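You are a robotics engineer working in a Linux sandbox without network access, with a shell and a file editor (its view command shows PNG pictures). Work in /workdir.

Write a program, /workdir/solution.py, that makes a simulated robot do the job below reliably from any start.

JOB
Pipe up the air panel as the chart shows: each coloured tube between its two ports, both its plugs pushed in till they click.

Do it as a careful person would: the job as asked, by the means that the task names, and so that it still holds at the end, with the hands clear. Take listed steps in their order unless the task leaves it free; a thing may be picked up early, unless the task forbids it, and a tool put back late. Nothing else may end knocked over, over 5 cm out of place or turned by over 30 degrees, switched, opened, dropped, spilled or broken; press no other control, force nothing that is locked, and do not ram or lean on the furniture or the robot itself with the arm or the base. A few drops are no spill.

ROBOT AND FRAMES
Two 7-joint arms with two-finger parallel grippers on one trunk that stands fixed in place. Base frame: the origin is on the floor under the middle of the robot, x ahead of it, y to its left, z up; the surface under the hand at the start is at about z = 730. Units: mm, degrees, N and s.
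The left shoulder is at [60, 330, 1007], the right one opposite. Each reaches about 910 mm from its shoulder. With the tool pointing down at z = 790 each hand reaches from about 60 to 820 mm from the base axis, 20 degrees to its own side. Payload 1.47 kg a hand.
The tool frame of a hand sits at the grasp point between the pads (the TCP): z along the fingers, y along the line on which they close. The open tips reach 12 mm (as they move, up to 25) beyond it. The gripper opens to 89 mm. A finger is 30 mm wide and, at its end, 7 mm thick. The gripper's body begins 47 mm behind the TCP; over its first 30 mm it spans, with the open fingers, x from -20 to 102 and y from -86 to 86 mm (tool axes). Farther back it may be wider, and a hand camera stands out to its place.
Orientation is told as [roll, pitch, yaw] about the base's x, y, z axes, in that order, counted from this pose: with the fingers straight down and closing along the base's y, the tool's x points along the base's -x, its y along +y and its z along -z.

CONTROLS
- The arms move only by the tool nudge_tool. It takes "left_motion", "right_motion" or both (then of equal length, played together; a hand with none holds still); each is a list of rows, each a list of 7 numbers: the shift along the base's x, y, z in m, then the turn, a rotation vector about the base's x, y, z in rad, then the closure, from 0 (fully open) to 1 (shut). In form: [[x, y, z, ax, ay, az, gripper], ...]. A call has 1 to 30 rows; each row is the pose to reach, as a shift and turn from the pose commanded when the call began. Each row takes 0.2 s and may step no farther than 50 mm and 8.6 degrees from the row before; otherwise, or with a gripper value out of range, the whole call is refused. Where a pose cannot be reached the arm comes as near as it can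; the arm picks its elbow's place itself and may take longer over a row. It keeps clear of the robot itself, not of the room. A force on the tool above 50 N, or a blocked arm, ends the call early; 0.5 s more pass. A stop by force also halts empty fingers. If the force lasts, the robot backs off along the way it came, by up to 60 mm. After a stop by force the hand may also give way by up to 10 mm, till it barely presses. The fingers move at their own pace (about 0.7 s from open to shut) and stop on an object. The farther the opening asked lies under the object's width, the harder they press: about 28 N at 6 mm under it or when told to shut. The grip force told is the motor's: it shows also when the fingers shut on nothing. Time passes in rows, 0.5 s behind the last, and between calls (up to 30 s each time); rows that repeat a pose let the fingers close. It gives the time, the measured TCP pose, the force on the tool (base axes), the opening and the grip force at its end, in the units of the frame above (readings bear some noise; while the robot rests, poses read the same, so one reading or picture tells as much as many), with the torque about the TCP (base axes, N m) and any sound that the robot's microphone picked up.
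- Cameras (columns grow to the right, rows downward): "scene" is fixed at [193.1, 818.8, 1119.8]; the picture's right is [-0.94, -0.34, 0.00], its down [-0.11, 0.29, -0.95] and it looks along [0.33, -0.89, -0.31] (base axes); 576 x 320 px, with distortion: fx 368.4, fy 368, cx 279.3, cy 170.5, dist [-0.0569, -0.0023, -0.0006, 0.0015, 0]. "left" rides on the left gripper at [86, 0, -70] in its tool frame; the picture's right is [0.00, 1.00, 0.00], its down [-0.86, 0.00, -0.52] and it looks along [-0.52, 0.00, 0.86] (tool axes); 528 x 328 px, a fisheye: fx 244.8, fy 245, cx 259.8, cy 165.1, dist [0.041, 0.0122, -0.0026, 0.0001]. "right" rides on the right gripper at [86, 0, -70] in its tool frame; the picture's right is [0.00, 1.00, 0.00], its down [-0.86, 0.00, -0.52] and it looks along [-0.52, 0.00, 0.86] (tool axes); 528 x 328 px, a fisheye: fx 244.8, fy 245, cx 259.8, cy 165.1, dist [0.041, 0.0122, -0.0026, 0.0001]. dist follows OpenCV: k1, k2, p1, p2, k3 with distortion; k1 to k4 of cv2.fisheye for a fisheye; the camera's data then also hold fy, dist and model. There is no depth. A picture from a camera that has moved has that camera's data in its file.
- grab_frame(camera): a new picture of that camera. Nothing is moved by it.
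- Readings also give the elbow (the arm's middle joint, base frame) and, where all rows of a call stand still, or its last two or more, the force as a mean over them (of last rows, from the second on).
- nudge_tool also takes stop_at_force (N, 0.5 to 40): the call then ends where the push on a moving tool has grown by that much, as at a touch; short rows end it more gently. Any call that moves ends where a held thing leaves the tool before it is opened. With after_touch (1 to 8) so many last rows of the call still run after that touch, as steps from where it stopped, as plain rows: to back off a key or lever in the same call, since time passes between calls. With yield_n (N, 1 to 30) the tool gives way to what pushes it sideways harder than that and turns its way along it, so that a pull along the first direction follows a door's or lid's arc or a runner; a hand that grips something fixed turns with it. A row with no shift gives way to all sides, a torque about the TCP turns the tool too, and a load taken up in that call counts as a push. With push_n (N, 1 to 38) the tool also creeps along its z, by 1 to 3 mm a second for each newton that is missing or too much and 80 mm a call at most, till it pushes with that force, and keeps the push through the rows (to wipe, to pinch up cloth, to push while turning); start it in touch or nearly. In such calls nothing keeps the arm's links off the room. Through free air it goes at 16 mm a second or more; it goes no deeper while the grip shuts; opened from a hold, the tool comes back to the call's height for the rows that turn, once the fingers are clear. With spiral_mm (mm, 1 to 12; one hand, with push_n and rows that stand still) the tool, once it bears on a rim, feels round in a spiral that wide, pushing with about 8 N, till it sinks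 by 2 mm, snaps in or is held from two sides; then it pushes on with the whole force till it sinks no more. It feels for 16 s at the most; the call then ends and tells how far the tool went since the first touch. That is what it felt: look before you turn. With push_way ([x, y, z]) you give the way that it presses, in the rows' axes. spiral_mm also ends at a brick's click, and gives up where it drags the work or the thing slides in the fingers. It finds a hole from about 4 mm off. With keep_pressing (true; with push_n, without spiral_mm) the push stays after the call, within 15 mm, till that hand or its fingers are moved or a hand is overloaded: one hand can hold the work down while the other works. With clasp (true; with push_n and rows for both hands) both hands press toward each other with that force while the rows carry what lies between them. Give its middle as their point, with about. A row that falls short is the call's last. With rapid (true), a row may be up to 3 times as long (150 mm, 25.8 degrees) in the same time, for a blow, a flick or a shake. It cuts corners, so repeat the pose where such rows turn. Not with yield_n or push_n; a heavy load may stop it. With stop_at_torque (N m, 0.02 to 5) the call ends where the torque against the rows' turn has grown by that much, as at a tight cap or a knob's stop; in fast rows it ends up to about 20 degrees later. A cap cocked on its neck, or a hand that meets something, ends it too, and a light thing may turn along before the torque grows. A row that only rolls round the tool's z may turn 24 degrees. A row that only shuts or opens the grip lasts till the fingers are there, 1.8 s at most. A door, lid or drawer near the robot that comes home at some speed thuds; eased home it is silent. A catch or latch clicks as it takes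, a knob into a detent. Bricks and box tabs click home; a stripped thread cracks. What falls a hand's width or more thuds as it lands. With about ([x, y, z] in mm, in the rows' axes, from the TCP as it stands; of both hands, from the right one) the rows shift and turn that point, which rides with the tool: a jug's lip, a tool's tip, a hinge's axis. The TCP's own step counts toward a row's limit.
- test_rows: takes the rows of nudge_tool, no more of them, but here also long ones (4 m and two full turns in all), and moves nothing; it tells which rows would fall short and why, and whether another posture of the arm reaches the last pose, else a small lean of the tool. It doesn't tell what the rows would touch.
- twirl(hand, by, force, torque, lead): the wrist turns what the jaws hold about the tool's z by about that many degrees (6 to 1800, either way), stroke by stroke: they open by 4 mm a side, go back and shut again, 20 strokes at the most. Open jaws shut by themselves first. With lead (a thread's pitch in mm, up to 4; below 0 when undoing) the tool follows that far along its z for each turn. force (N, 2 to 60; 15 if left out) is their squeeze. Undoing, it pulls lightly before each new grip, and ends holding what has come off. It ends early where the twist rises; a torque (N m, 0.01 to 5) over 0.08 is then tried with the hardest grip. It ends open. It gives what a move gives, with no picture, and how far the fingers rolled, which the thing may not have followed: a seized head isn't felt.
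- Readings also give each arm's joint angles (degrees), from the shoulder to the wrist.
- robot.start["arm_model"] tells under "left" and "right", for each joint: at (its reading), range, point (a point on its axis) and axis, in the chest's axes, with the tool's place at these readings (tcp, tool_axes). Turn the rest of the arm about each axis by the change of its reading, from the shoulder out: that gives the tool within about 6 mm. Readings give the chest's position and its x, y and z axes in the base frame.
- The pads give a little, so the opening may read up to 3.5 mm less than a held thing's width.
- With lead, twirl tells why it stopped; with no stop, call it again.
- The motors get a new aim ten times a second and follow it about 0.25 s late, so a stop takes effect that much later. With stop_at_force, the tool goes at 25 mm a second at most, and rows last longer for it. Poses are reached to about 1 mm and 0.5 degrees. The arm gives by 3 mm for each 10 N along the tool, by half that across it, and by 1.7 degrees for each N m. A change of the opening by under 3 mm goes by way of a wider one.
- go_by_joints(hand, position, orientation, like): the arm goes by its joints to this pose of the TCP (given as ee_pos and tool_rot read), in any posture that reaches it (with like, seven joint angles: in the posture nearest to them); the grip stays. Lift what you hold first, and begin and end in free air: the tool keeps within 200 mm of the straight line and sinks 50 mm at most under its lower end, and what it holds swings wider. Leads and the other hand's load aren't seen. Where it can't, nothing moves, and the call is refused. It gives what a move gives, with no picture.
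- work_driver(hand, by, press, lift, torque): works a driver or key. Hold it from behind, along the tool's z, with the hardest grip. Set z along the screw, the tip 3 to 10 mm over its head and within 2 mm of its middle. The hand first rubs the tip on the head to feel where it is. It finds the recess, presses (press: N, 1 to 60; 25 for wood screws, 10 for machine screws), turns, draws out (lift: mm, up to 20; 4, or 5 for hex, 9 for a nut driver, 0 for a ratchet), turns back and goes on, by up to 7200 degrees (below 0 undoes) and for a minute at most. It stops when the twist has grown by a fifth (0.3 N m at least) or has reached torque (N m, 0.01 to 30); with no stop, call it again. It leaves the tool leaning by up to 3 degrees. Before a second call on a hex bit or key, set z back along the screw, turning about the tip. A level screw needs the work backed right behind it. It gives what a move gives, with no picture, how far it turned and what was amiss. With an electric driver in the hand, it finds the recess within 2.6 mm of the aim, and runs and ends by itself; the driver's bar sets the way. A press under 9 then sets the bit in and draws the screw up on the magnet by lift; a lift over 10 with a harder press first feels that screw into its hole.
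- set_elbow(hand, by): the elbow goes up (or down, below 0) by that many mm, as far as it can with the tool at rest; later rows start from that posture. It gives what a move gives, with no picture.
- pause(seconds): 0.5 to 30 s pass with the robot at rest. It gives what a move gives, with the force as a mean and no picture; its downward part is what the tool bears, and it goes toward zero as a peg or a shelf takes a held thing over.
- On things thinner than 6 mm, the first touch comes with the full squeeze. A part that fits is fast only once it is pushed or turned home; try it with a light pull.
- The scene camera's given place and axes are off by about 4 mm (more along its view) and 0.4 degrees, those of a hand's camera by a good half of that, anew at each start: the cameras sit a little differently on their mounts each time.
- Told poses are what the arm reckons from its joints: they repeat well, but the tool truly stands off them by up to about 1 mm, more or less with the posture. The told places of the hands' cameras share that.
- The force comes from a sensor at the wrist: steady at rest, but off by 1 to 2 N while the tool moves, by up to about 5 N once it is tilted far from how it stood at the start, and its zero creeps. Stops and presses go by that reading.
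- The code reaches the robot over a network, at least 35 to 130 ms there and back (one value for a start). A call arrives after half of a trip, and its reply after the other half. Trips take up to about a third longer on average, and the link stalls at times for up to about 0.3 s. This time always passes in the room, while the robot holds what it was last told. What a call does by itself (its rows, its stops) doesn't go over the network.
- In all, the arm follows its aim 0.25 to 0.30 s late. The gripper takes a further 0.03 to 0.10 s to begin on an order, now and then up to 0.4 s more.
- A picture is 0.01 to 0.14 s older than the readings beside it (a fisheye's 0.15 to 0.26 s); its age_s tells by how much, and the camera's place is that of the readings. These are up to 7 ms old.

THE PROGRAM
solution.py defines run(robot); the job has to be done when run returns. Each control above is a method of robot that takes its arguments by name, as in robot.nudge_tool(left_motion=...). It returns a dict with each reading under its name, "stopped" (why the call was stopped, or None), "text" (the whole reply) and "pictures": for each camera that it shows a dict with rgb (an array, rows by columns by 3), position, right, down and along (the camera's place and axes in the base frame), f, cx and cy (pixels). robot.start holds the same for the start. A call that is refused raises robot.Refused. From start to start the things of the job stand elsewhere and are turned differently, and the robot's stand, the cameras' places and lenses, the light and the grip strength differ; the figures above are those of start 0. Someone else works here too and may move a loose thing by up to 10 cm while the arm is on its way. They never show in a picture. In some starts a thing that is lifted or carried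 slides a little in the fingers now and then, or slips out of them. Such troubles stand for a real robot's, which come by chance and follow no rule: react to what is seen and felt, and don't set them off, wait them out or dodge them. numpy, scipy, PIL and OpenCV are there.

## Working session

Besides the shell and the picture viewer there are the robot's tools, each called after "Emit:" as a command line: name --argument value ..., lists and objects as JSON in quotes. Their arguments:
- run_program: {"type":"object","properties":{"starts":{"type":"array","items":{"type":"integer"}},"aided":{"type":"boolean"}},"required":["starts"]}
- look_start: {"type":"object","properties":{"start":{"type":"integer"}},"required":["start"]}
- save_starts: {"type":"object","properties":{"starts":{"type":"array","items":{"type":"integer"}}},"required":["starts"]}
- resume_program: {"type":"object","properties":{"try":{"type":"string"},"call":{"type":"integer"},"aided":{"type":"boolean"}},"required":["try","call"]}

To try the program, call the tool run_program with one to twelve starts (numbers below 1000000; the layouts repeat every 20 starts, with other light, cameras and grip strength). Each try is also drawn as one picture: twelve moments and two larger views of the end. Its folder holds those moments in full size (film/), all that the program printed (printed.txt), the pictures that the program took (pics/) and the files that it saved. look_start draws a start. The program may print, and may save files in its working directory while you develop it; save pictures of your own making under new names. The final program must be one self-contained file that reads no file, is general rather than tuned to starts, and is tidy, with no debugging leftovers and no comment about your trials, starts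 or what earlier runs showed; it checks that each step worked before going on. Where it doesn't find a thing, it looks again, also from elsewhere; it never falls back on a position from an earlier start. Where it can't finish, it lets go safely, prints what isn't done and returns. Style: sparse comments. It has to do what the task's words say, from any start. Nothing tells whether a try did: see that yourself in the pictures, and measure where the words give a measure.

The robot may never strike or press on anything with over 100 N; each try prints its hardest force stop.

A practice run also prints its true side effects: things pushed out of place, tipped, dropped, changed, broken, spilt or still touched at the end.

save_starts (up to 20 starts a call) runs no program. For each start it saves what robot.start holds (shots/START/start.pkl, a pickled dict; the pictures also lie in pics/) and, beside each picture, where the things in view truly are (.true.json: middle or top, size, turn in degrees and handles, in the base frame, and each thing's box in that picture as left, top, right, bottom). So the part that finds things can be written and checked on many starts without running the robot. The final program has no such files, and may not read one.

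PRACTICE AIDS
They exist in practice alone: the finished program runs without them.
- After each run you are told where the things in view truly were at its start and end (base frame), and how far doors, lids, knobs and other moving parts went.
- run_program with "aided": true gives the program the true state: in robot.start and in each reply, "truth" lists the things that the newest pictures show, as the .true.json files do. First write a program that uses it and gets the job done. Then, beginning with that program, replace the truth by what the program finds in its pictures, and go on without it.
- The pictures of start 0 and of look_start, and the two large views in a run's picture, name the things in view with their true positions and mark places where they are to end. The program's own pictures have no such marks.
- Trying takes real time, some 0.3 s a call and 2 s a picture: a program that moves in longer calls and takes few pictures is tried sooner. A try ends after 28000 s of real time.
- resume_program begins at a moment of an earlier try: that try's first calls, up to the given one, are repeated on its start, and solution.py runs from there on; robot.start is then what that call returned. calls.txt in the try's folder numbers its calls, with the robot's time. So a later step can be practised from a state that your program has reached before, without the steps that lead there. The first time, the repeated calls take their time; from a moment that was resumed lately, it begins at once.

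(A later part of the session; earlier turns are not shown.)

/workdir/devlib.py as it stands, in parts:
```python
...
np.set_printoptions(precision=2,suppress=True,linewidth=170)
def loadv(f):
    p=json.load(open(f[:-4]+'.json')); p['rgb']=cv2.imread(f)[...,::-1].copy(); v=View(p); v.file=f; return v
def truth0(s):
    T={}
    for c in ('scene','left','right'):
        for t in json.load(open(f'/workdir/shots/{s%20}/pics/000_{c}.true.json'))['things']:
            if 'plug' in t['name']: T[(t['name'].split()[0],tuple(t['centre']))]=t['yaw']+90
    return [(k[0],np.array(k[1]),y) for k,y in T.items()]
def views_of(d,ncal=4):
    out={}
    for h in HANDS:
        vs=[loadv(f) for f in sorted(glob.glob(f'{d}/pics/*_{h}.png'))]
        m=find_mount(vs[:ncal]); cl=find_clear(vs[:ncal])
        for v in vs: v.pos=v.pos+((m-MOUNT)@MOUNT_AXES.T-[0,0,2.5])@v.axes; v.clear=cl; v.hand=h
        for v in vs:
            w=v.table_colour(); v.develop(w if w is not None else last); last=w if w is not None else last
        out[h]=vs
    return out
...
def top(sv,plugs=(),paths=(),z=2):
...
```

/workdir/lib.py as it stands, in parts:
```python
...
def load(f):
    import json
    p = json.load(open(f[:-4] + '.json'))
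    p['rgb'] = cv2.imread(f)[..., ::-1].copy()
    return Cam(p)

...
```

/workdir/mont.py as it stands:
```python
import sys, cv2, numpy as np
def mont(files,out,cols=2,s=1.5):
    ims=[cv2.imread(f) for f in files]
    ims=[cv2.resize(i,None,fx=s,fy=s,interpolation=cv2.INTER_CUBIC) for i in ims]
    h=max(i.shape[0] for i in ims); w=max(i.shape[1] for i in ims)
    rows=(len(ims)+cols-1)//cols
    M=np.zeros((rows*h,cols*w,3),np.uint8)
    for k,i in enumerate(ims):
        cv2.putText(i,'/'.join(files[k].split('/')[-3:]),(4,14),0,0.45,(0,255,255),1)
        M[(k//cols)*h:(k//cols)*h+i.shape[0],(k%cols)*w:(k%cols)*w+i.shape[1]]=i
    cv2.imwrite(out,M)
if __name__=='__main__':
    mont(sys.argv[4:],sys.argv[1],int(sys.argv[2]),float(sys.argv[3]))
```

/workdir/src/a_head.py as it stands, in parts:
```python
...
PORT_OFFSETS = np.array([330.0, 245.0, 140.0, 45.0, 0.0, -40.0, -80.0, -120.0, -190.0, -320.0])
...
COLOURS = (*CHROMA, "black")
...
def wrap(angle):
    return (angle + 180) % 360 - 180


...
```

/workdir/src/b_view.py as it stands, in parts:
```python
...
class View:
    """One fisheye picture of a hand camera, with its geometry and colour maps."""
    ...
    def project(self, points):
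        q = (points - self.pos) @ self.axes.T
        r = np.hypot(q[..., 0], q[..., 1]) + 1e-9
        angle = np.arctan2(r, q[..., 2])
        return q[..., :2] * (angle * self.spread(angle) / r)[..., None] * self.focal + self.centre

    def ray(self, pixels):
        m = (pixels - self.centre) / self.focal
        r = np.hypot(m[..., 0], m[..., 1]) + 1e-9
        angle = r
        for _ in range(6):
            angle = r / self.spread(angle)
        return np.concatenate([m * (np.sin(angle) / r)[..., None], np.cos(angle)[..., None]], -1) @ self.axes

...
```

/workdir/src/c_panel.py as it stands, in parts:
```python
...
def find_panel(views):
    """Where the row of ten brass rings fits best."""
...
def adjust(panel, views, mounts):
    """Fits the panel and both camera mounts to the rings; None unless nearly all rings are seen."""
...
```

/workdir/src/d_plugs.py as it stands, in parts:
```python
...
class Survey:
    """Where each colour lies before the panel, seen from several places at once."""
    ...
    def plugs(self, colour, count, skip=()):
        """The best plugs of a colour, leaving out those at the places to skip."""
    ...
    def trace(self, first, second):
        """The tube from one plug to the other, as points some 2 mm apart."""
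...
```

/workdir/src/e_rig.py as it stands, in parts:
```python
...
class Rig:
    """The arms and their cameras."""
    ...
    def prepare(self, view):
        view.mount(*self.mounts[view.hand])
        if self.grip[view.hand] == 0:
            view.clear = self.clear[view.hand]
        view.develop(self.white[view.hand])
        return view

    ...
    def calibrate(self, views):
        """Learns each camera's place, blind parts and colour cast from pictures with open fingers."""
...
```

```bash
cd /workdir; for s in 1 12 19; do cat runs/007_start$s/log.txt | cut -c1-330 | grep -v '^ '; done; for s in 0 1 2 5 8 10 12 13 15 17 19; do grep -h 'Panel' runs/007_start$s/log.txt | tail -1 | cut -c1-100; grep -c False runs/007_start$s/log.txt; done | paste - -; ls runs/007_start1/pics | grep png | tr '\n' ' '; python mont.py v/a.png 4 0.9 runs/007_start1/pics/0{04,05,07,08,10,11,13,14}_*.png runs/007_start{0,1,2,5,8,12,17,19}/pics/016_left.png
```

```text
left [([380.0, 200.1, 1000.1], [0.0, -20.1, 0.0], [42.0, -41.0, -13.0, 151.0, -23.0, 54.0, -138.0], [-48.0, 441.9, 1261.1]), ([537.1, -84.3, 1023.9], [-0.1, 0.1, -0.1], [1.0, 13.0, 30.0, 93.0, -7.0, 76.0, -148.0], [169.8, -302.0, 1282.0])] 6.5 None
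right [([380.0, 200.0, 1000.0], [0.0, -20.1, 0.1], [42.0, -41.0, -13.0, 151.0, -23.0, 54.0, -138.0], [-48.0, 441.9, 1261.1]), ([380.3, -200.0, 999.3], [0.0, -20.3, 0.1], [42.0, -42.0, -13.0, 152.0, -24.0, 54.0, -137.0], [-47.9, -443.9, 1260.0])] 8.4 None
True
b [([399.7, 250.2, 899.7], [0.2, -34.8, -0.2], [18.0, -36.0, -11.0, 172.0, -53.0, 13.0, -124.0], [-59.0, 380.0, 1275.0]), ([399.6, -150.1, 900.5], [0.2, -34.5, -0.3], [26.0, -25.0, 4.0, 162.0, -53.0, 18.0, -103.0], [-8.9, -358.7, 1294.8])] 10.0 None
Panel(origin=array([634., 148., 775.]), yaw=np.float64(0.0))
True
s [([484.1, 468.0, 1000.3], [-0.5, 19.8, -0.2], [103.0, -30.0, -102.0, 95.0, -28.0, 99.0, -175.0], [144.8, 470.0, 1255.9]), ([404.1, 28.7, 970.1], [-0.2, -10.3, 0.2], [46.0, 0.0, 3.0, 118.0, -10.0, 55.0, -126.0], [96.0, -289.1, 1300.0])] 13.0 None
True
s [([403.4, 268.0, 969.9], [0.2, -10.1, 0.4], [67.0, -48.0, -46.0, 145.0, -41.0, 68.0, -135.0], [19.9, 522.0, 1231.0]), ([483.9, -172.8, 1000.3], [0.2, 20.0, 0.0], [28.0, 12.0, -12.0, 96.0, 8.0, 92.0, -165.0], [162.1, -289.0, 1282.9])] 15.2 None
(Panel(origin=array([634.32842369, 148.62787095, 775.21239414]), yaw=np.float64(-0.11625182628216396)), {'left': (array([ 87.31194305,  -2.44790587, -73.69573274]), array([[-6.52572603e-03,  9.99969555e-01, -4.27832318e-03],
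True
c [([565.0, 207.8, 960.1], [0.1, -44.8, -0.2], [68.0, -11.0, -57.0, 138.0, -82.0, 15.0, -97.0], [91.0, 372.1, 1300.0]), ([484.1, -172.7, 1000.3], [0.2, 20.0, 0.0], [28.0, 12.0, -12.0, 96.0, 8.0, 92.0, -165.0], [162.1, -289.0, 1282.9])] 18.0 None
left [([380.2, 199.9, 1000.0], [-0.1, -20.1, 0.0], [42.0, -42.0, -13.0, 152.0, -24.0, 54.0, -138.0], [-47.0, 443.9, 1260.1]), ([376.1, -269.1, 1113.3], [0.3, -0.2, 0.1], [75.0, -44.0, -39.0, 119.0, -26.0, 97.0, -139.0], [45.0, -508.9, 1244.9])] 1.6 None
right [([380.5, 199.7, 1000.1], [0.1, -20.0, -0.1], [42.0, -41.0, -13.0, 151.0, -24.0, 54.0, -138.0], [-46.8, 443.1, 1260.9]), ([379.6, -200.2, 999.2], [0.0, -19.7, 0.0], [42.0, -41.0, -13.0, 151.0, -23.0, 54.0, -138.0], [-46.1, -442.8, 1260.9])] 3.3 None
True
b [([399.5, 249.9, 899.9], [-0.2, -34.9, 0.3], [18.0, -36.0, -12.0, 172.0, -54.0, 13.0, -123.0], [-60.0, 381.0, 1275.2]), ([400.3, -150.1, 900.3], [-0.4, -35.2, 0.2], [24.0, -24.0, 5.0, 162.0, -54.0, 18.0, -102.0], [-9.1, -355.8, 1294.9])] 5.0 None
Panel(origin=array([534., -50., 775.]), yaw=np.float64(-0.5))
True
s [([387.0, 271.4, 1000.0], [-0.1, 20.0, 0.0], [49.0, -14.0, -37.0, 121.0, -4.0, 89.0, -165.0], [64.2, 373.7, 1301.2]), ([302.6, -168.0, 970.3], [0.3, -10.0, 0.1], [49.0, -45.0, -10.0, 155.0, -15.0, 62.0, -132.0], [-44.0, -464.0, 1252.2])] 8.1 None
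True
s [([304.2, 71.8, 970.5], [0.0, -10.0, 0.0], [55.0, -28.0, -4.0, 144.0, -12.0, 58.0, -123.0], [13.1, 405.0, 1291.0]), ([382.1, -369.1, 1000.5], [-0.1, 19.7, -0.1], [46.0, -19.0, -45.0, 122.0, -12.0, 91.0, -174.0], [46.0, -399.0, 1296.1])] 10.3 None
(Panel(origin=array([534.25455816, -50.56665651, 775.91045448]), yaw=np.float64(-0.06281855269475735)), {'left': (array([ 86.86232789,   1.15654036, -67.51294859]), array([[ 1.43285898e-04,  9.99999702e-01, -7.58985651e-04],
True
c [([464.8, 10.9, 959.4], [0.3, -45.0, -0.4], [39.0, -5.0, 7.0, 135.0, -66.0, 33.0, -82.0], [78.2, 307.0, 1302.9]), ([381.9, -368.8, 1000.3], [-0.2, 19.7, -0.1], [46.0, -19.0, -45.0, 123.0, -12.0, 91.0, -174.0], [45.0, -398.9, 1296.3])] 12.9 None
left [([380.3, 200.6, 1000.6], [0.0, -19.9, 0.0], [42.0, -41.0, -13.0, 151.0, -23.0, 54.0, -138.0], [-46.9, 443.7, 1259.8]), ([377.2, -107.3, 1087.6], [0.0, -0.1, -0.1], [53.0, -18.0, -15.0, 115.0, -5.0, 83.0, -140.0], [45.1, -373.1, 1300.9])] 3.4 None
right [([380.2, 200.1, 1000.6], [0.0, -19.9, -0.1], [42.0, -41.0, -13.0, 151.0, -23.0, 54.0, -138.0], [-46.9, 442.9, 1261.1]), ([380.2, -199.9, 1000.0], [0.0, -20.2, -0.1], [44.0, -42.0, -14.0, 151.0, -25.0, 54.0, -136.0], [-43.9, -448.0, 1260.1])] 5.0 None
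True
b [([399.6, 249.9, 899.9], [0.1, -35.0, 0.2], [18.0, -36.0, -11.0, 172.0, -54.0, 13.0, -123.0], [-58.9, 378.8, 1275.1]), ([400.0, -149.8, 899.8], [-0.3, -34.7, 0.2], [27.0, -24.0, 2.0, 162.0, -55.0, 19.0, -102.0], [-4.9, -361.8, 1296.1])] 6.5 None
Panel(origin=array([686., 100., 775.]), yaw=np.float64(0.5))
True
s [([533.7, 419.0, 999.6], [-0.3, 20.0, -0.2], [124.0, -32.0, -116.0, 85.0, -26.0, 101.0, -171.0], [197.2, 449.0, 1243.0]), ([456.1, -21.8, 970.4], [0.2, -10.2, -0.2], [46.0, 0.0, -6.0, 118.0, -8.0, 54.0, -135.0], [102.0, -294.1, 1300.1])] 9.8 None
True
s [([454.0, 217.6, 969.2], [0.0, -9.9, 0.3], [78.0, -32.0, -54.0, 136.0, -35.0, 60.0, -136.0], [74.8, 466.1, 1271.1]), ([539.6, -222.0, 1000.2], [0.1, 20.0, 0.2], [25.0, 21.0, -18.0, 83.0, 9.0, 96.0, -174.0], [205.0, -279.9, 1262.0])] 12.1 None
(Panel(origin=array([684.35493926,  98.78325364, 774.69598825]), yaw=np.float64(0.013695162250247861)), {'left': (array([ 86.49934379,  -1.39801967, -72.2757979 ]), array([[-5.42428866e-03,  9.99983003e-01, -2.13803594e-03],
True
c [([615.7, 159.4, 960.8], [0.1, -45.3, -0.3], [81.0, 10.0, -68.0, 130.0, -50.0, 3.0, -115.0], [119.0, 267.9, 1291.9]), ([539.4, -221.8, 1000.2], [0.1, 20.0, 0.2], [25.0, 21.0, -18.0, 83.0, 9.0, 96.0, -174.0], [205.0, -279.9, 1262.0])] 15.2 None
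(Panel(origin=array([633.54189935,  -1.74628165, 774.34179444]), yaw=np.float64(-0.04207107333219548	0
(Panel(origin=array([634.32842369, 148.62787095, 775.21239414]), yaw=np.float64(-0.11625182628216396	0
(Panel(origin=array([584.82568879, -50.48679852, 774.52978029]), yaw=np.float64(-0.01053866452611661	0
(Panel(origin=array([534.27545181, 149.17098671, 774.40217719]), yaw=np.float64(-0.03768552717567515	0
(Panel(origin=array([634.4069372 , 149.09914488, 774.29901138]), yaw=np.float64(-0.11203034398229383	0
(Panel(origin=array([535.85652792, 149.07687342, 775.80543603]), yaw=np.float64(-0.11326572761726918	0
(Panel(origin=array([534.25455816, -50.56665651, 775.91045448]), yaw=np.float64(-0.06281855269475735	0
(Panel(origin=array([534.61340304,  49.22416735, 774.77892384]), yaw=np.float64(-0.06479538547703348	0
(Panel(origin=array([584.83419446,  98.88283643, 774.90033408]), yaw=np.float64(-0.14287366811902558	0
(Panel(origin=array([632.57800232,  98.98611918, 774.05435272]), yaw=np.float64(-0.03757031692364392	0
(Panel(origin=array([684.35493926,  98.78325364, 774.69598825]), yaw=np.float64(0.013695162250247861	0
000_left.png 000_right.png 000_scene.png 004_left.png 005_right.png 007_left.png 008_right.png 011_left.png 012_right.png 014_left.png 015_right.png 017_left.png [ WARN:0@0.035] global loadsave.cpp:275 findDecoder imread_('runs/007_start1/pics/010_*.png'): can't open/read file: check file path/integrity
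[ WARN:0@0.042] global loadsave.cpp:275 findDecoder imread_('runs/007_start1/pics/013_*.png'): can't open/read file: check file path/integrity
[ WARN:0@0.048] global loadsave.cpp:275 findDecoder imread_('runs/007_start0/pics/016_left.png'): can't open/read file: check file path/integrity
[ WARN:0@0.048] global loadsave.cpp:275 findDecoder imread_('runs/007_start1/pics/016_left.png'): can't open/read file: check file path/integrity
[ WARN:0@0.048] global loadsave.cpp:275 findDecoder imread_('runs/007_start2/pics/016_left.png'): can't open/read file: check file path/integrity
[ WARN:0@0.048] global loadsave.cpp:275 findDecoder imread_('runs/007_start5/pics/016_left.png'): can't open/read file: check file path/integrity
[ WARN:0@0.048] global loadsave.cpp:275 findDecoder imread_('runs/007_start8/pics/016_left.png'): can't open/read file: check file path/integrity
[ WARN:0@0.048] global loadsave.cpp:275 findDecoder imread_('runs/007_start12/pics/016_left.png'): can't open/read file: check file path/integrity
[ WARN:0@0.054] global loadsave.cpp:275 findDecoder imread_('runs/007_start19/pics/016_left.png'): can't open/read file: check file path/integrity
Traceback (most recent call last):
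  File "/workdir/mont.py", line 13, in <module>
    mont(sys.argv[4:],sys.argv[1],int(sys.argv[2]),float(sys.argv[3]))
    ~~~~^^^^^^^^^^^^^^^^^^^^^^^^^^^^^^^^^^^^^^^^^^^^^^^^^^^^^^^^^^^^^^
  File "/workdir/mont.py", line 4, in mont
    ims=[cv2.resize(i,None,fx=s,fy=s,interpolation=cv2.INTER_CUBIC) for i in ims]
         ~~~~~~~~~~^^^^^^^^^^^^^^^^^^^^^^^^^^^^^^^^^^^^^^^^^^^^^^^^
cv2.error: OpenCV(4.12.0) /io/opencv/modules/imgproc/src/resize.cpp:4208: error: (-215:Assertion failed) !ssize.empty() in function 'resize'
```

```bash
cd /workdir && python mont.py v/a.png 4 0.9 runs/007_start1/pics/0{04,05,07,08,11,12,14,15}_*.png runs/007_start{0,1,2,5,8,12,17,19}/pics/017_left.png
```

```text
[ WARN:0@0.073] global loadsave.cpp:275 findDecoder imread_('runs/007_start5/pics/017_left.png'): can't open/read file: check file path/integrity
[ WARN:0@0.073] global loadsave.cpp:275 findDecoder imread_('runs/007_start8/pics/017_left.png'): can't open/read file: check file path/integrity
[ WARN:0@0.080] global loadsave.cpp:275 findDecoder imread_('runs/007_start17/pics/017_left.png'): can't open/read file: check file path/integrity
[ WARN:0@0.080] global loadsave.cpp:275 findDecoder imread_('runs/007_start19/pics/017_left.png'): can't open/read file: check file path/integrity
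Traceback (most recent call last):
  File "/workdir/mont.py", line 13, in <module>
    mont(sys.argv[4:],sys.argv[1],int(sys.argv[2]),float(sys.argv[3]))
    ~~~~^^^^^^^^^^^^^^^^^^^^^^^^^^^^^^^^^^^^^^^^^^^^^^^^^^^^^^^^^^^^^^
  File "/workdir/mont.py", line 4, in mont
    ims=[cv2.resize(i,None,fx=s,fy=s,interpolation=cv2.INTER_CUBIC) for i in ims]
         ~~~~~~~~~~^^^^^^^^^^^^^^^^^^^^^^^^^^^^^^^^^^^^^^^^^^^^^^^^
cv2.error: OpenCV(4.12.0) /io/opencv/modules/imgproc/src/resize.cpp:4208: error: (-215:Assertion failed) !ssize.empty() in function 'resize'
```

View /workdir/v/a.png

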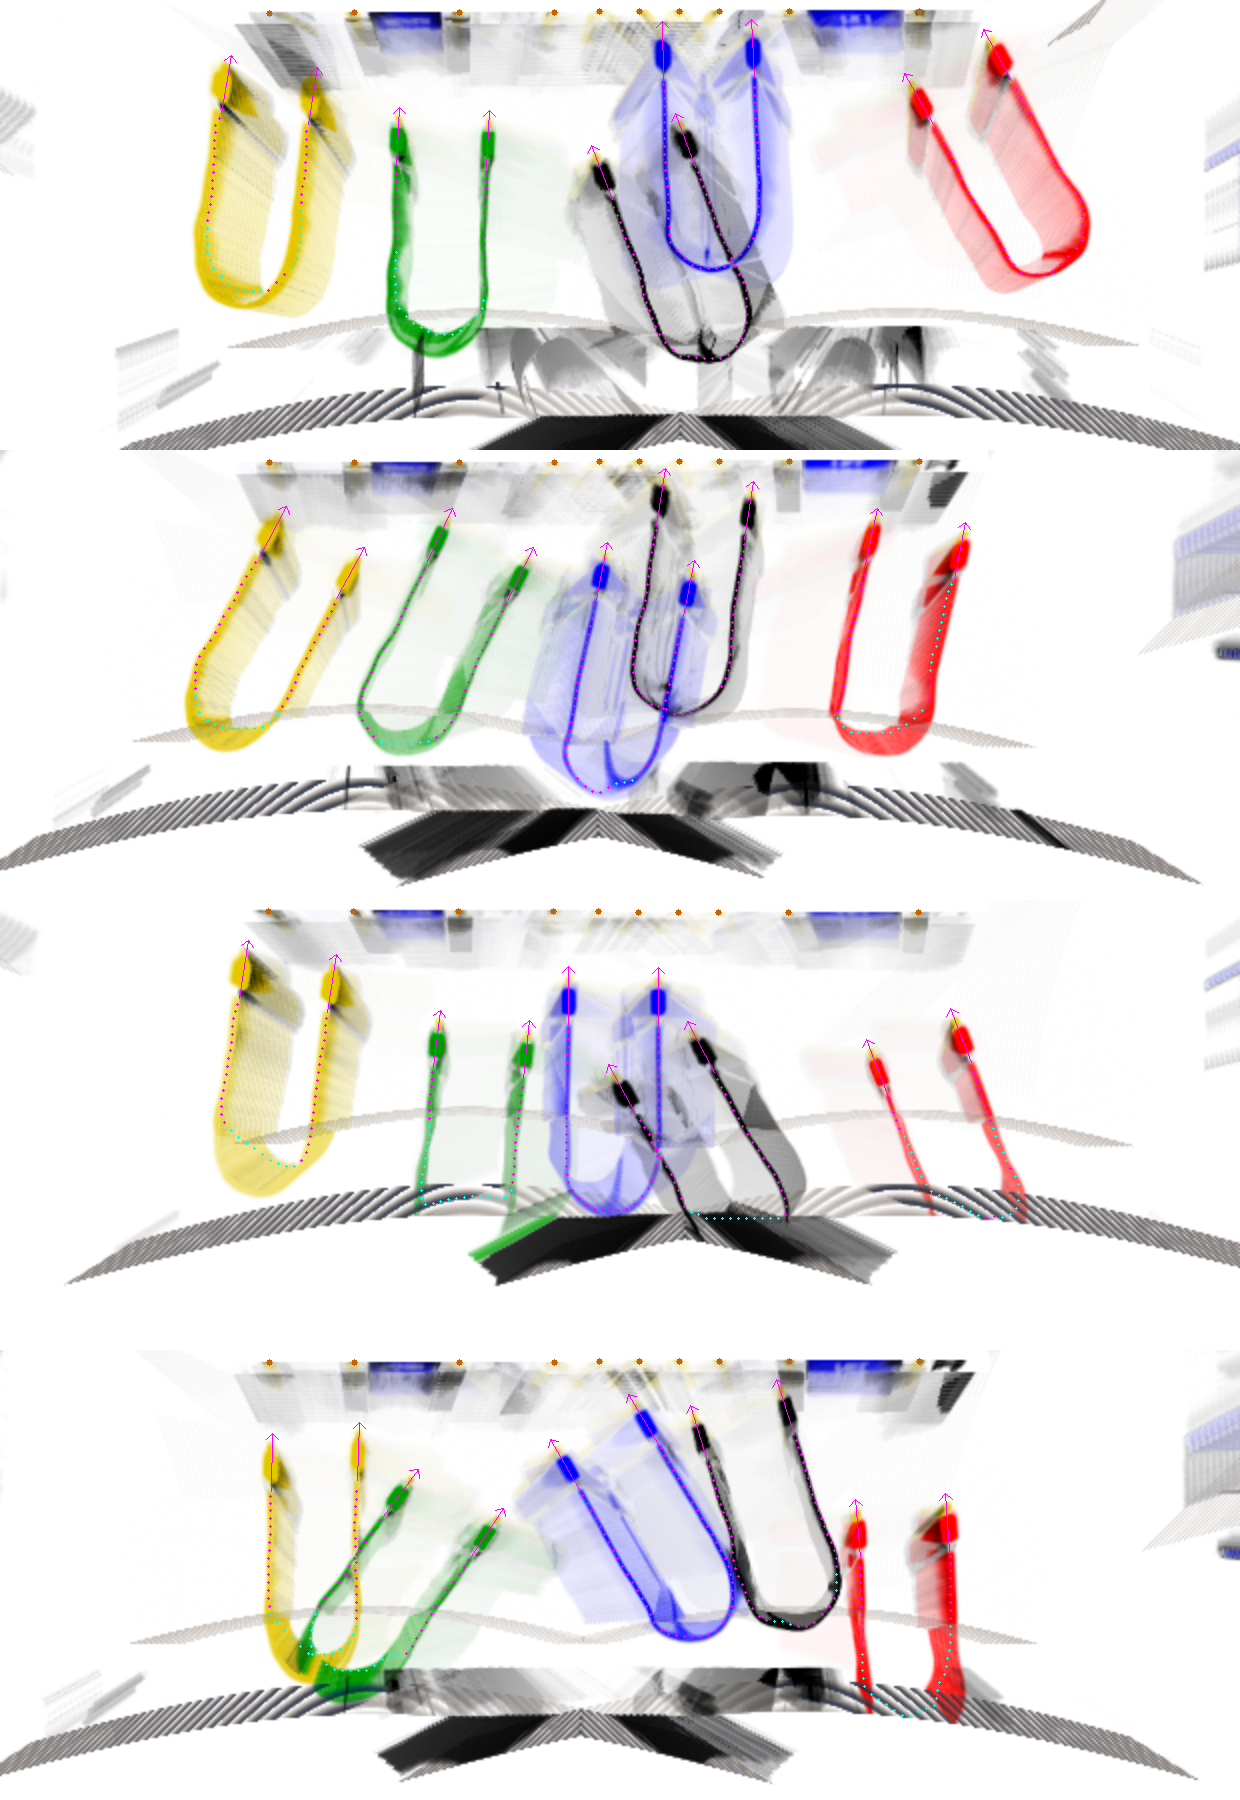

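```bash
cd /workdir && ls runs/007_start5/pics | grep png | tr '\n' ' '; python mont.py v/b.png 4 0.9 runs/007_start1/pics/0{04,05,07,08,11,12,14,15}_*.png $(for s in 0 1 2 5 8 12 17 19; do ls runs/007_start$s/pics/*_left.png | tail -1; done)
```

```text
000_left.png 000_right.png 000_scene.png 004_left.png 005_right.png 007_left.png 008_right.png 011_left.png 012_right.png 014_left.png 015_right.png 018_left.png 
```

View /workdir/v/b.png

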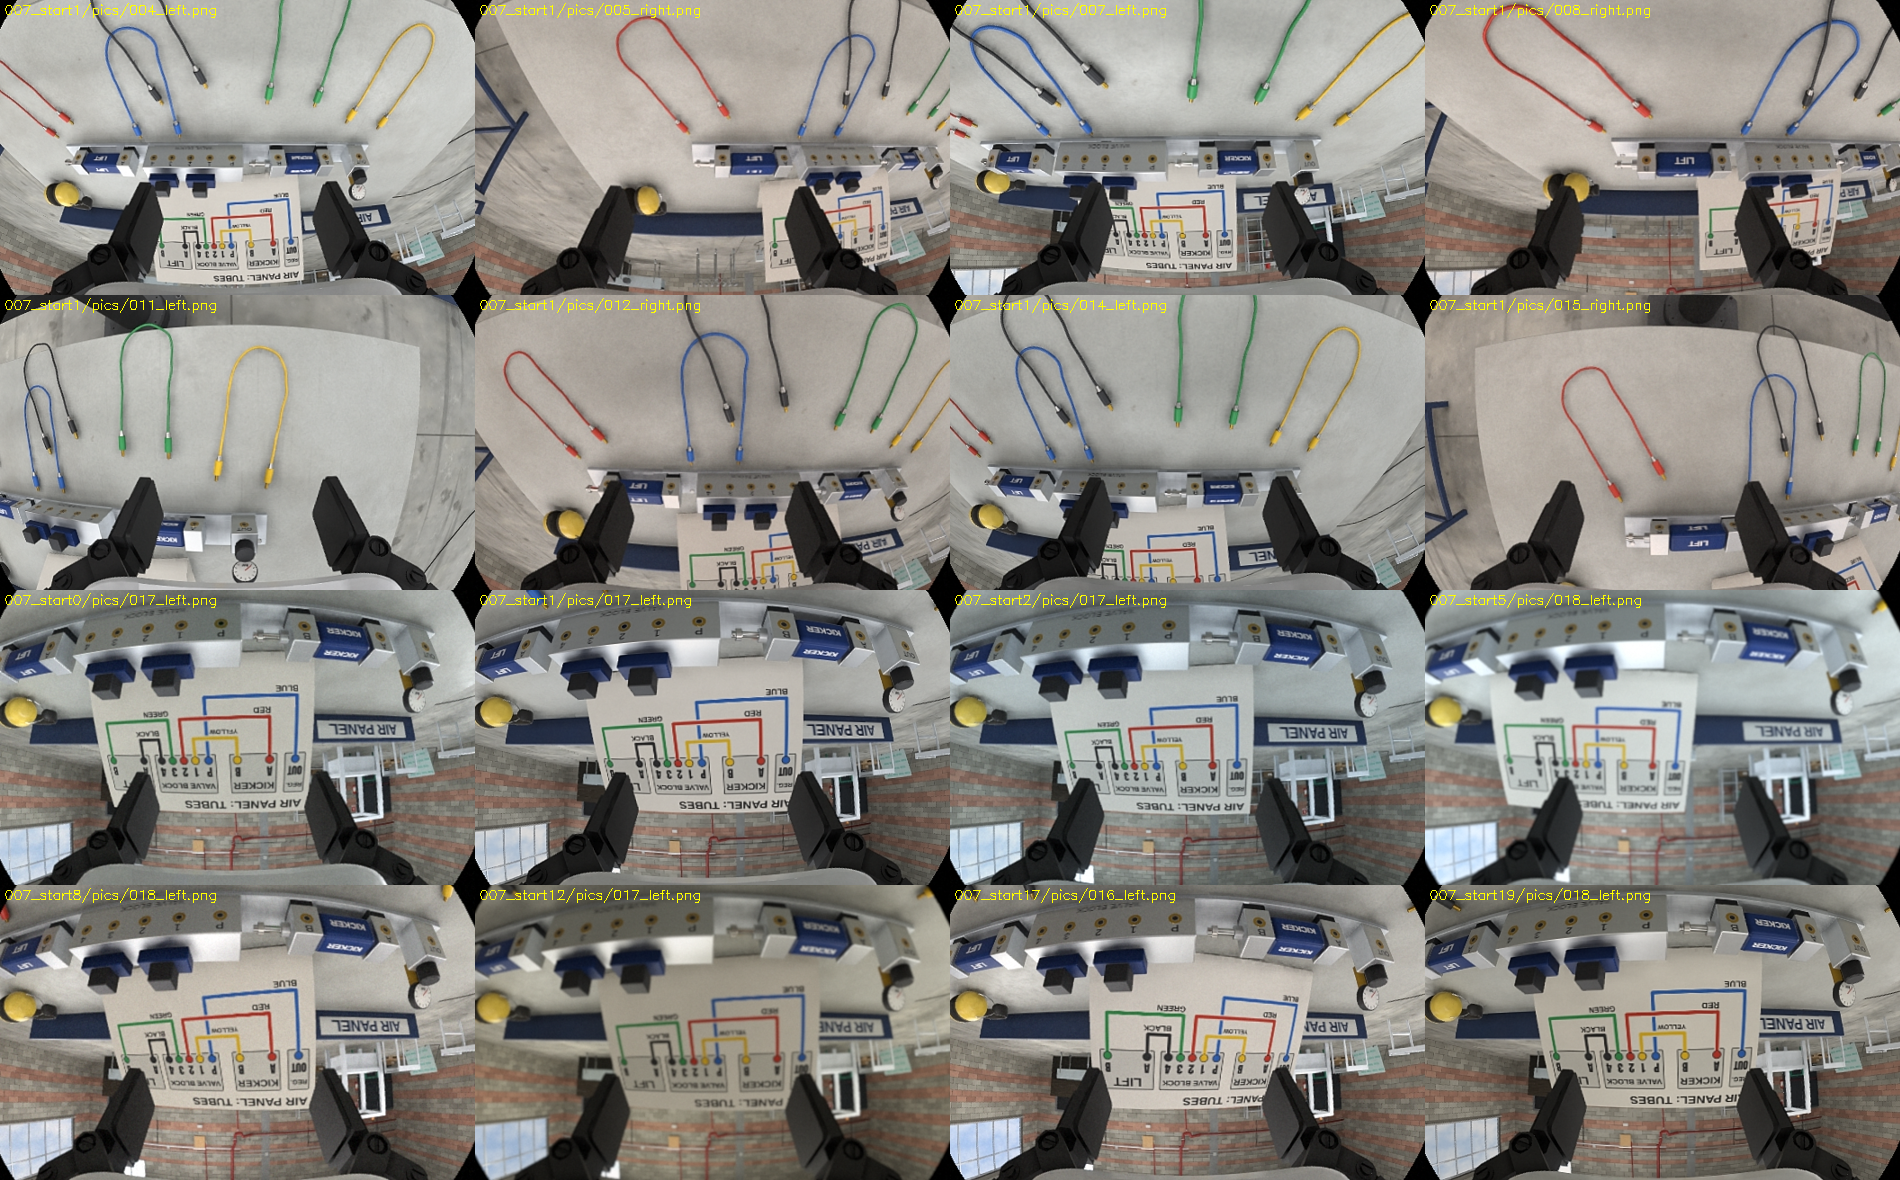

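```bash
cd /workdir && cat >> src/c_panel.py <<'E'


def read_chart(view, panel):
    """Each colour's two ports, left one first, from the chart's row of dots; None if unclear."""
    inks = np.stack([cv2.GaussianBlur(view.maps[c] * view.clear, (0, 0), 1.3) for c in COLOURS])
    ink = inks.max(0)
    spots = ink - cv2.GaussianBlur(ink, (0, 0), 5)
    rows, cols = np.nonzero((spots == ndimage.maximum_filter(spots, 5)) & (spots > 0.15))
    rays = view.ray(np.stack([cols, rows], -1))
    rays = rays[(rays @ panel.inward > 0.4) & (np.abs(rays[:, 2]) < 0.5)]
    rays = rays / (rays @ panel.inward)[:, None]
    apart = rays[:, None] - rays[None]
    across = apart @ panel.leftward
    left, right = np.nonzero((across > 0.45) & (across < 1.6) & (np.abs(apart[..., 2]) < 0.25 * across))
    if not len(left):
        return None

    # The dots are spaced like the ports, seen in perspective.
    share = ((PORT_OFFSETS[0] - PORT_OFFSETS) / np.ptp(PORT_OFFSETS))[:, None]
    depth = np.geomspace(0.7, 1.43, 25)[:, None, None, None]
    dots = rays[left, None] * (1 - share) + rays[right, None] * share * depth
    pixels = view.project(view.pos + dots.reshape(-1, 10, 3))
    seen = np.stack([ndimage.map_coordinates(layer, pixels.T[::-1], order=1).T for layer in inks], -1)
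    score = np.sort(seen, 1)[:, -2].sum(-1) + 3 * seen.max(-1).min(-1)
    best = seen[score.argmax()]
    wiring = {colour: tuple(np.flatnonzero(best.argmax(-1) == k)) for k, colour in enumerate(COLOURS)}
    return wiring if best.max(-1).min() > 0.35 and all(len(ports) == 2 for ports in wiring.values()) else None
E
python - <<'E'
s=open('/workdir/devlib.py').read()
i=s.index('def loadv'); j=s.index('def truth0'); k=s.index('def views_of'); l=s.index('BGR=')
s=s[:i]+'''def loadv(f,hand,tcp):
    p=json.load(open(f[:-4]+'.json')); p['rgb']=cv2.imread(f)[...,::-1].copy(); v=View(p,hand,tcp); v.file=f; return v
'''+s[j:k]+'''class Dummy: start={}
def startup7(d):
    meta=pickle.load(open(d+'/views.pkl','rb')); fs=sorted(f for f in glob.glob(d+'/pics/*.png') if 'scene' not in f)
    vs=[loadv(f,m['hand'],m['tcp']) for f,m in zip(fs,meta)]
    rig=Rig(Dummy); rig.calibrate(vs[:10]); p=find_panel(vs[:6]); p,rig.mounts=adjust(p,vs[:10],rig.mounts)
    for v in vs: rig.prepare(v)
    return rig,p,vs
'''+s[l:]
open('/workdir/devlib.py','w').write(s)
E
cat > t10.py <<'E'
from devlib import *
ims=[];E=[]
for s in (0,1,2,5,8,10,12,13,15,17,19):
    rig,p,vs=startup7(f'runs/007_start{s}'); t=time.time()
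    w=read_chart(vs[10],p); print(s,w and {k:tuple(map(int,v)) for k,v in w.items()},round(time.time()-t,1)); t=time.time()
    sv=Survey(vs[6:10],p,p.origin[:2]+[-440,-640],p.origin[:2]+[10,600]); t1=time.time()
    T=truth0(s); P=[];paths=[]
    for c in COLOURS:
        f=sv.plugs(c,2); P+=f
        if len(f)<2: print('  missing',s,c)
        else: paths.append(sv.trace(*f))
    t2=time.time()
    for q in P:
        n,cen,h=min((t for t in T if t[0]==q.colour),key=lambda t:np.linalg.norm(t[1]-q.centre))
        e=[*(q.centre-cen),wrap(q.heading-h),q.rise,q.score]; E.append(e)
        if np.linalg.norm(e[:3])>4 or abs(e[3])>8 or q.score<.7: print('  ',s,q.colour,cen,np.array(e))
    print('   ',round(t1-t,1),round(t2-t1,1),[int(np.linalg.norm(np.diff(x,axis=0),axis=1).sum()) for x in paths])
    ims.append(top(sv,P,paths))
print(np.mean(E,0),np.std(E,0))
cv2.imwrite('v/a.png',np.vstack([ims[i] for i in (2,3,6,7)]))
E
python t10.py
```

```text
0 {'red': (1, 5), 'yellow': (2, 4), 'green': (6, 9), 'blue': (0, 3), 'black': (7, 8)} 2.3
   0 red [ 591. -369.  736.] [-2.95 -2.89 -0.15 -0.48  0.    0.9 ]
   0 black [ 551. -152.  736.] [-3.25 -2.79 -0.2  -0.63 -0.    0.85]
    1.3 2.0 [449, 101, 415, 418, 413]
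1 {'red': (1, 5), 'yellow': (2, 4), 'green': (6, 9), 'blue': (0, 3), 'black': (7, 8)} 2.7
    1.3 2.1 [432, 417, 476, 417, 414]
2 {'red': (1, 5), 'yellow': (2, 4), 'green': (6, 9), 'blue': (0, 3), 'black': (7, 8)} 2.3
   2 green [446.  26. 736.] [-1.7  -0.18 -0.02 -0.08 -0.01  0.6 ]
    1.2 2.4 [159, 417, 418, 418, 432]
5 {'red': (1, 5), 'yellow': (2, 4), 'green': (6, 9), 'blue': (0, 3), 'black': (7, 8)} 1.3
   5 blue [443.  91. 736.] [-1.52 -0.47 -0.1  -0.5  -0.01  0.62]
   5 blue [444. 181. 736.] [-1.86 -0.33 -0.11 -0.18 -0.01  0.59]
    1.1 2.7 [430, 417, 474, 419, 479]
8 {'red': (1, 5), 'yellow': (2, 4), 'green': (6, 9), 'blue': (0, 3), 'black': (7, 8)} 2.6
    1.2 1.9 [422, 417, 417, 419, 414]
10 {'red': (1, 5), 'yellow': (2, 4), 'green': (6, 9), 'blue': (0, 3), 'black': (7, 8)} 2.0
    1.2 1.7 [425, 423, 416, 419, 464]
12 {'red': (1, 5), 'yellow': (2, 4), 'green': (6, 9), 'blue': (0, 3), 'black': (7, 8)} 2.0
   12 blue [434.  -7. 736.] [-1.38  0.19  1.38 -0.14 -0.01  0.69]
    1.2 2.5 [421, 415, 414, 419, 415]
13 {'red': (1, 5), 'yellow': (2, 4), 'green': (6, 9), 'blue': (0, 3), 'black': (7, 8)} 2.5
    1.2 1.7 [439, 416, 149, 419, 461]
15 {'red': (1, 5), 'yellow': (2, 4), 'green': (6, 9), 'blue': (0, 3), 'black': (7, 8)} 2.3
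    1.2 1.9 [420, 427, 417, 418, 431]
17 {'red': (1, 5), 'yellow': (2, 4), 'green': (6, 9), 'blue': (0, 3), 'black': (7, 8)} 2.7
   17 yellow [570. 484. 736.] [-4.29  1.46 -0.45  0.03 -0.    0.88]
   17 green [456.  91. 737.] [-3.89 -1.29 -1.43 -0.06 -0.02  0.85]
   17 black [589. -28. 736.] [-4.8   0.25 -0.44  1.15 -0.01  0.69]
    1.1 2.4 [425, 431, 358, 417, 418]
19 {'red': (1, 5), 'yellow': (2, 4), 'green': (6, 9), 'blue': (0, 3), 'black': (7, 8)} 2.7
    1.2 1.7 [438, 431, 416, 417, 423]
[-1.74 -0.72  0.22 -0.09 -0.    0.86] [0.98 0.81 0.65 0.43 0.   0.06]
```

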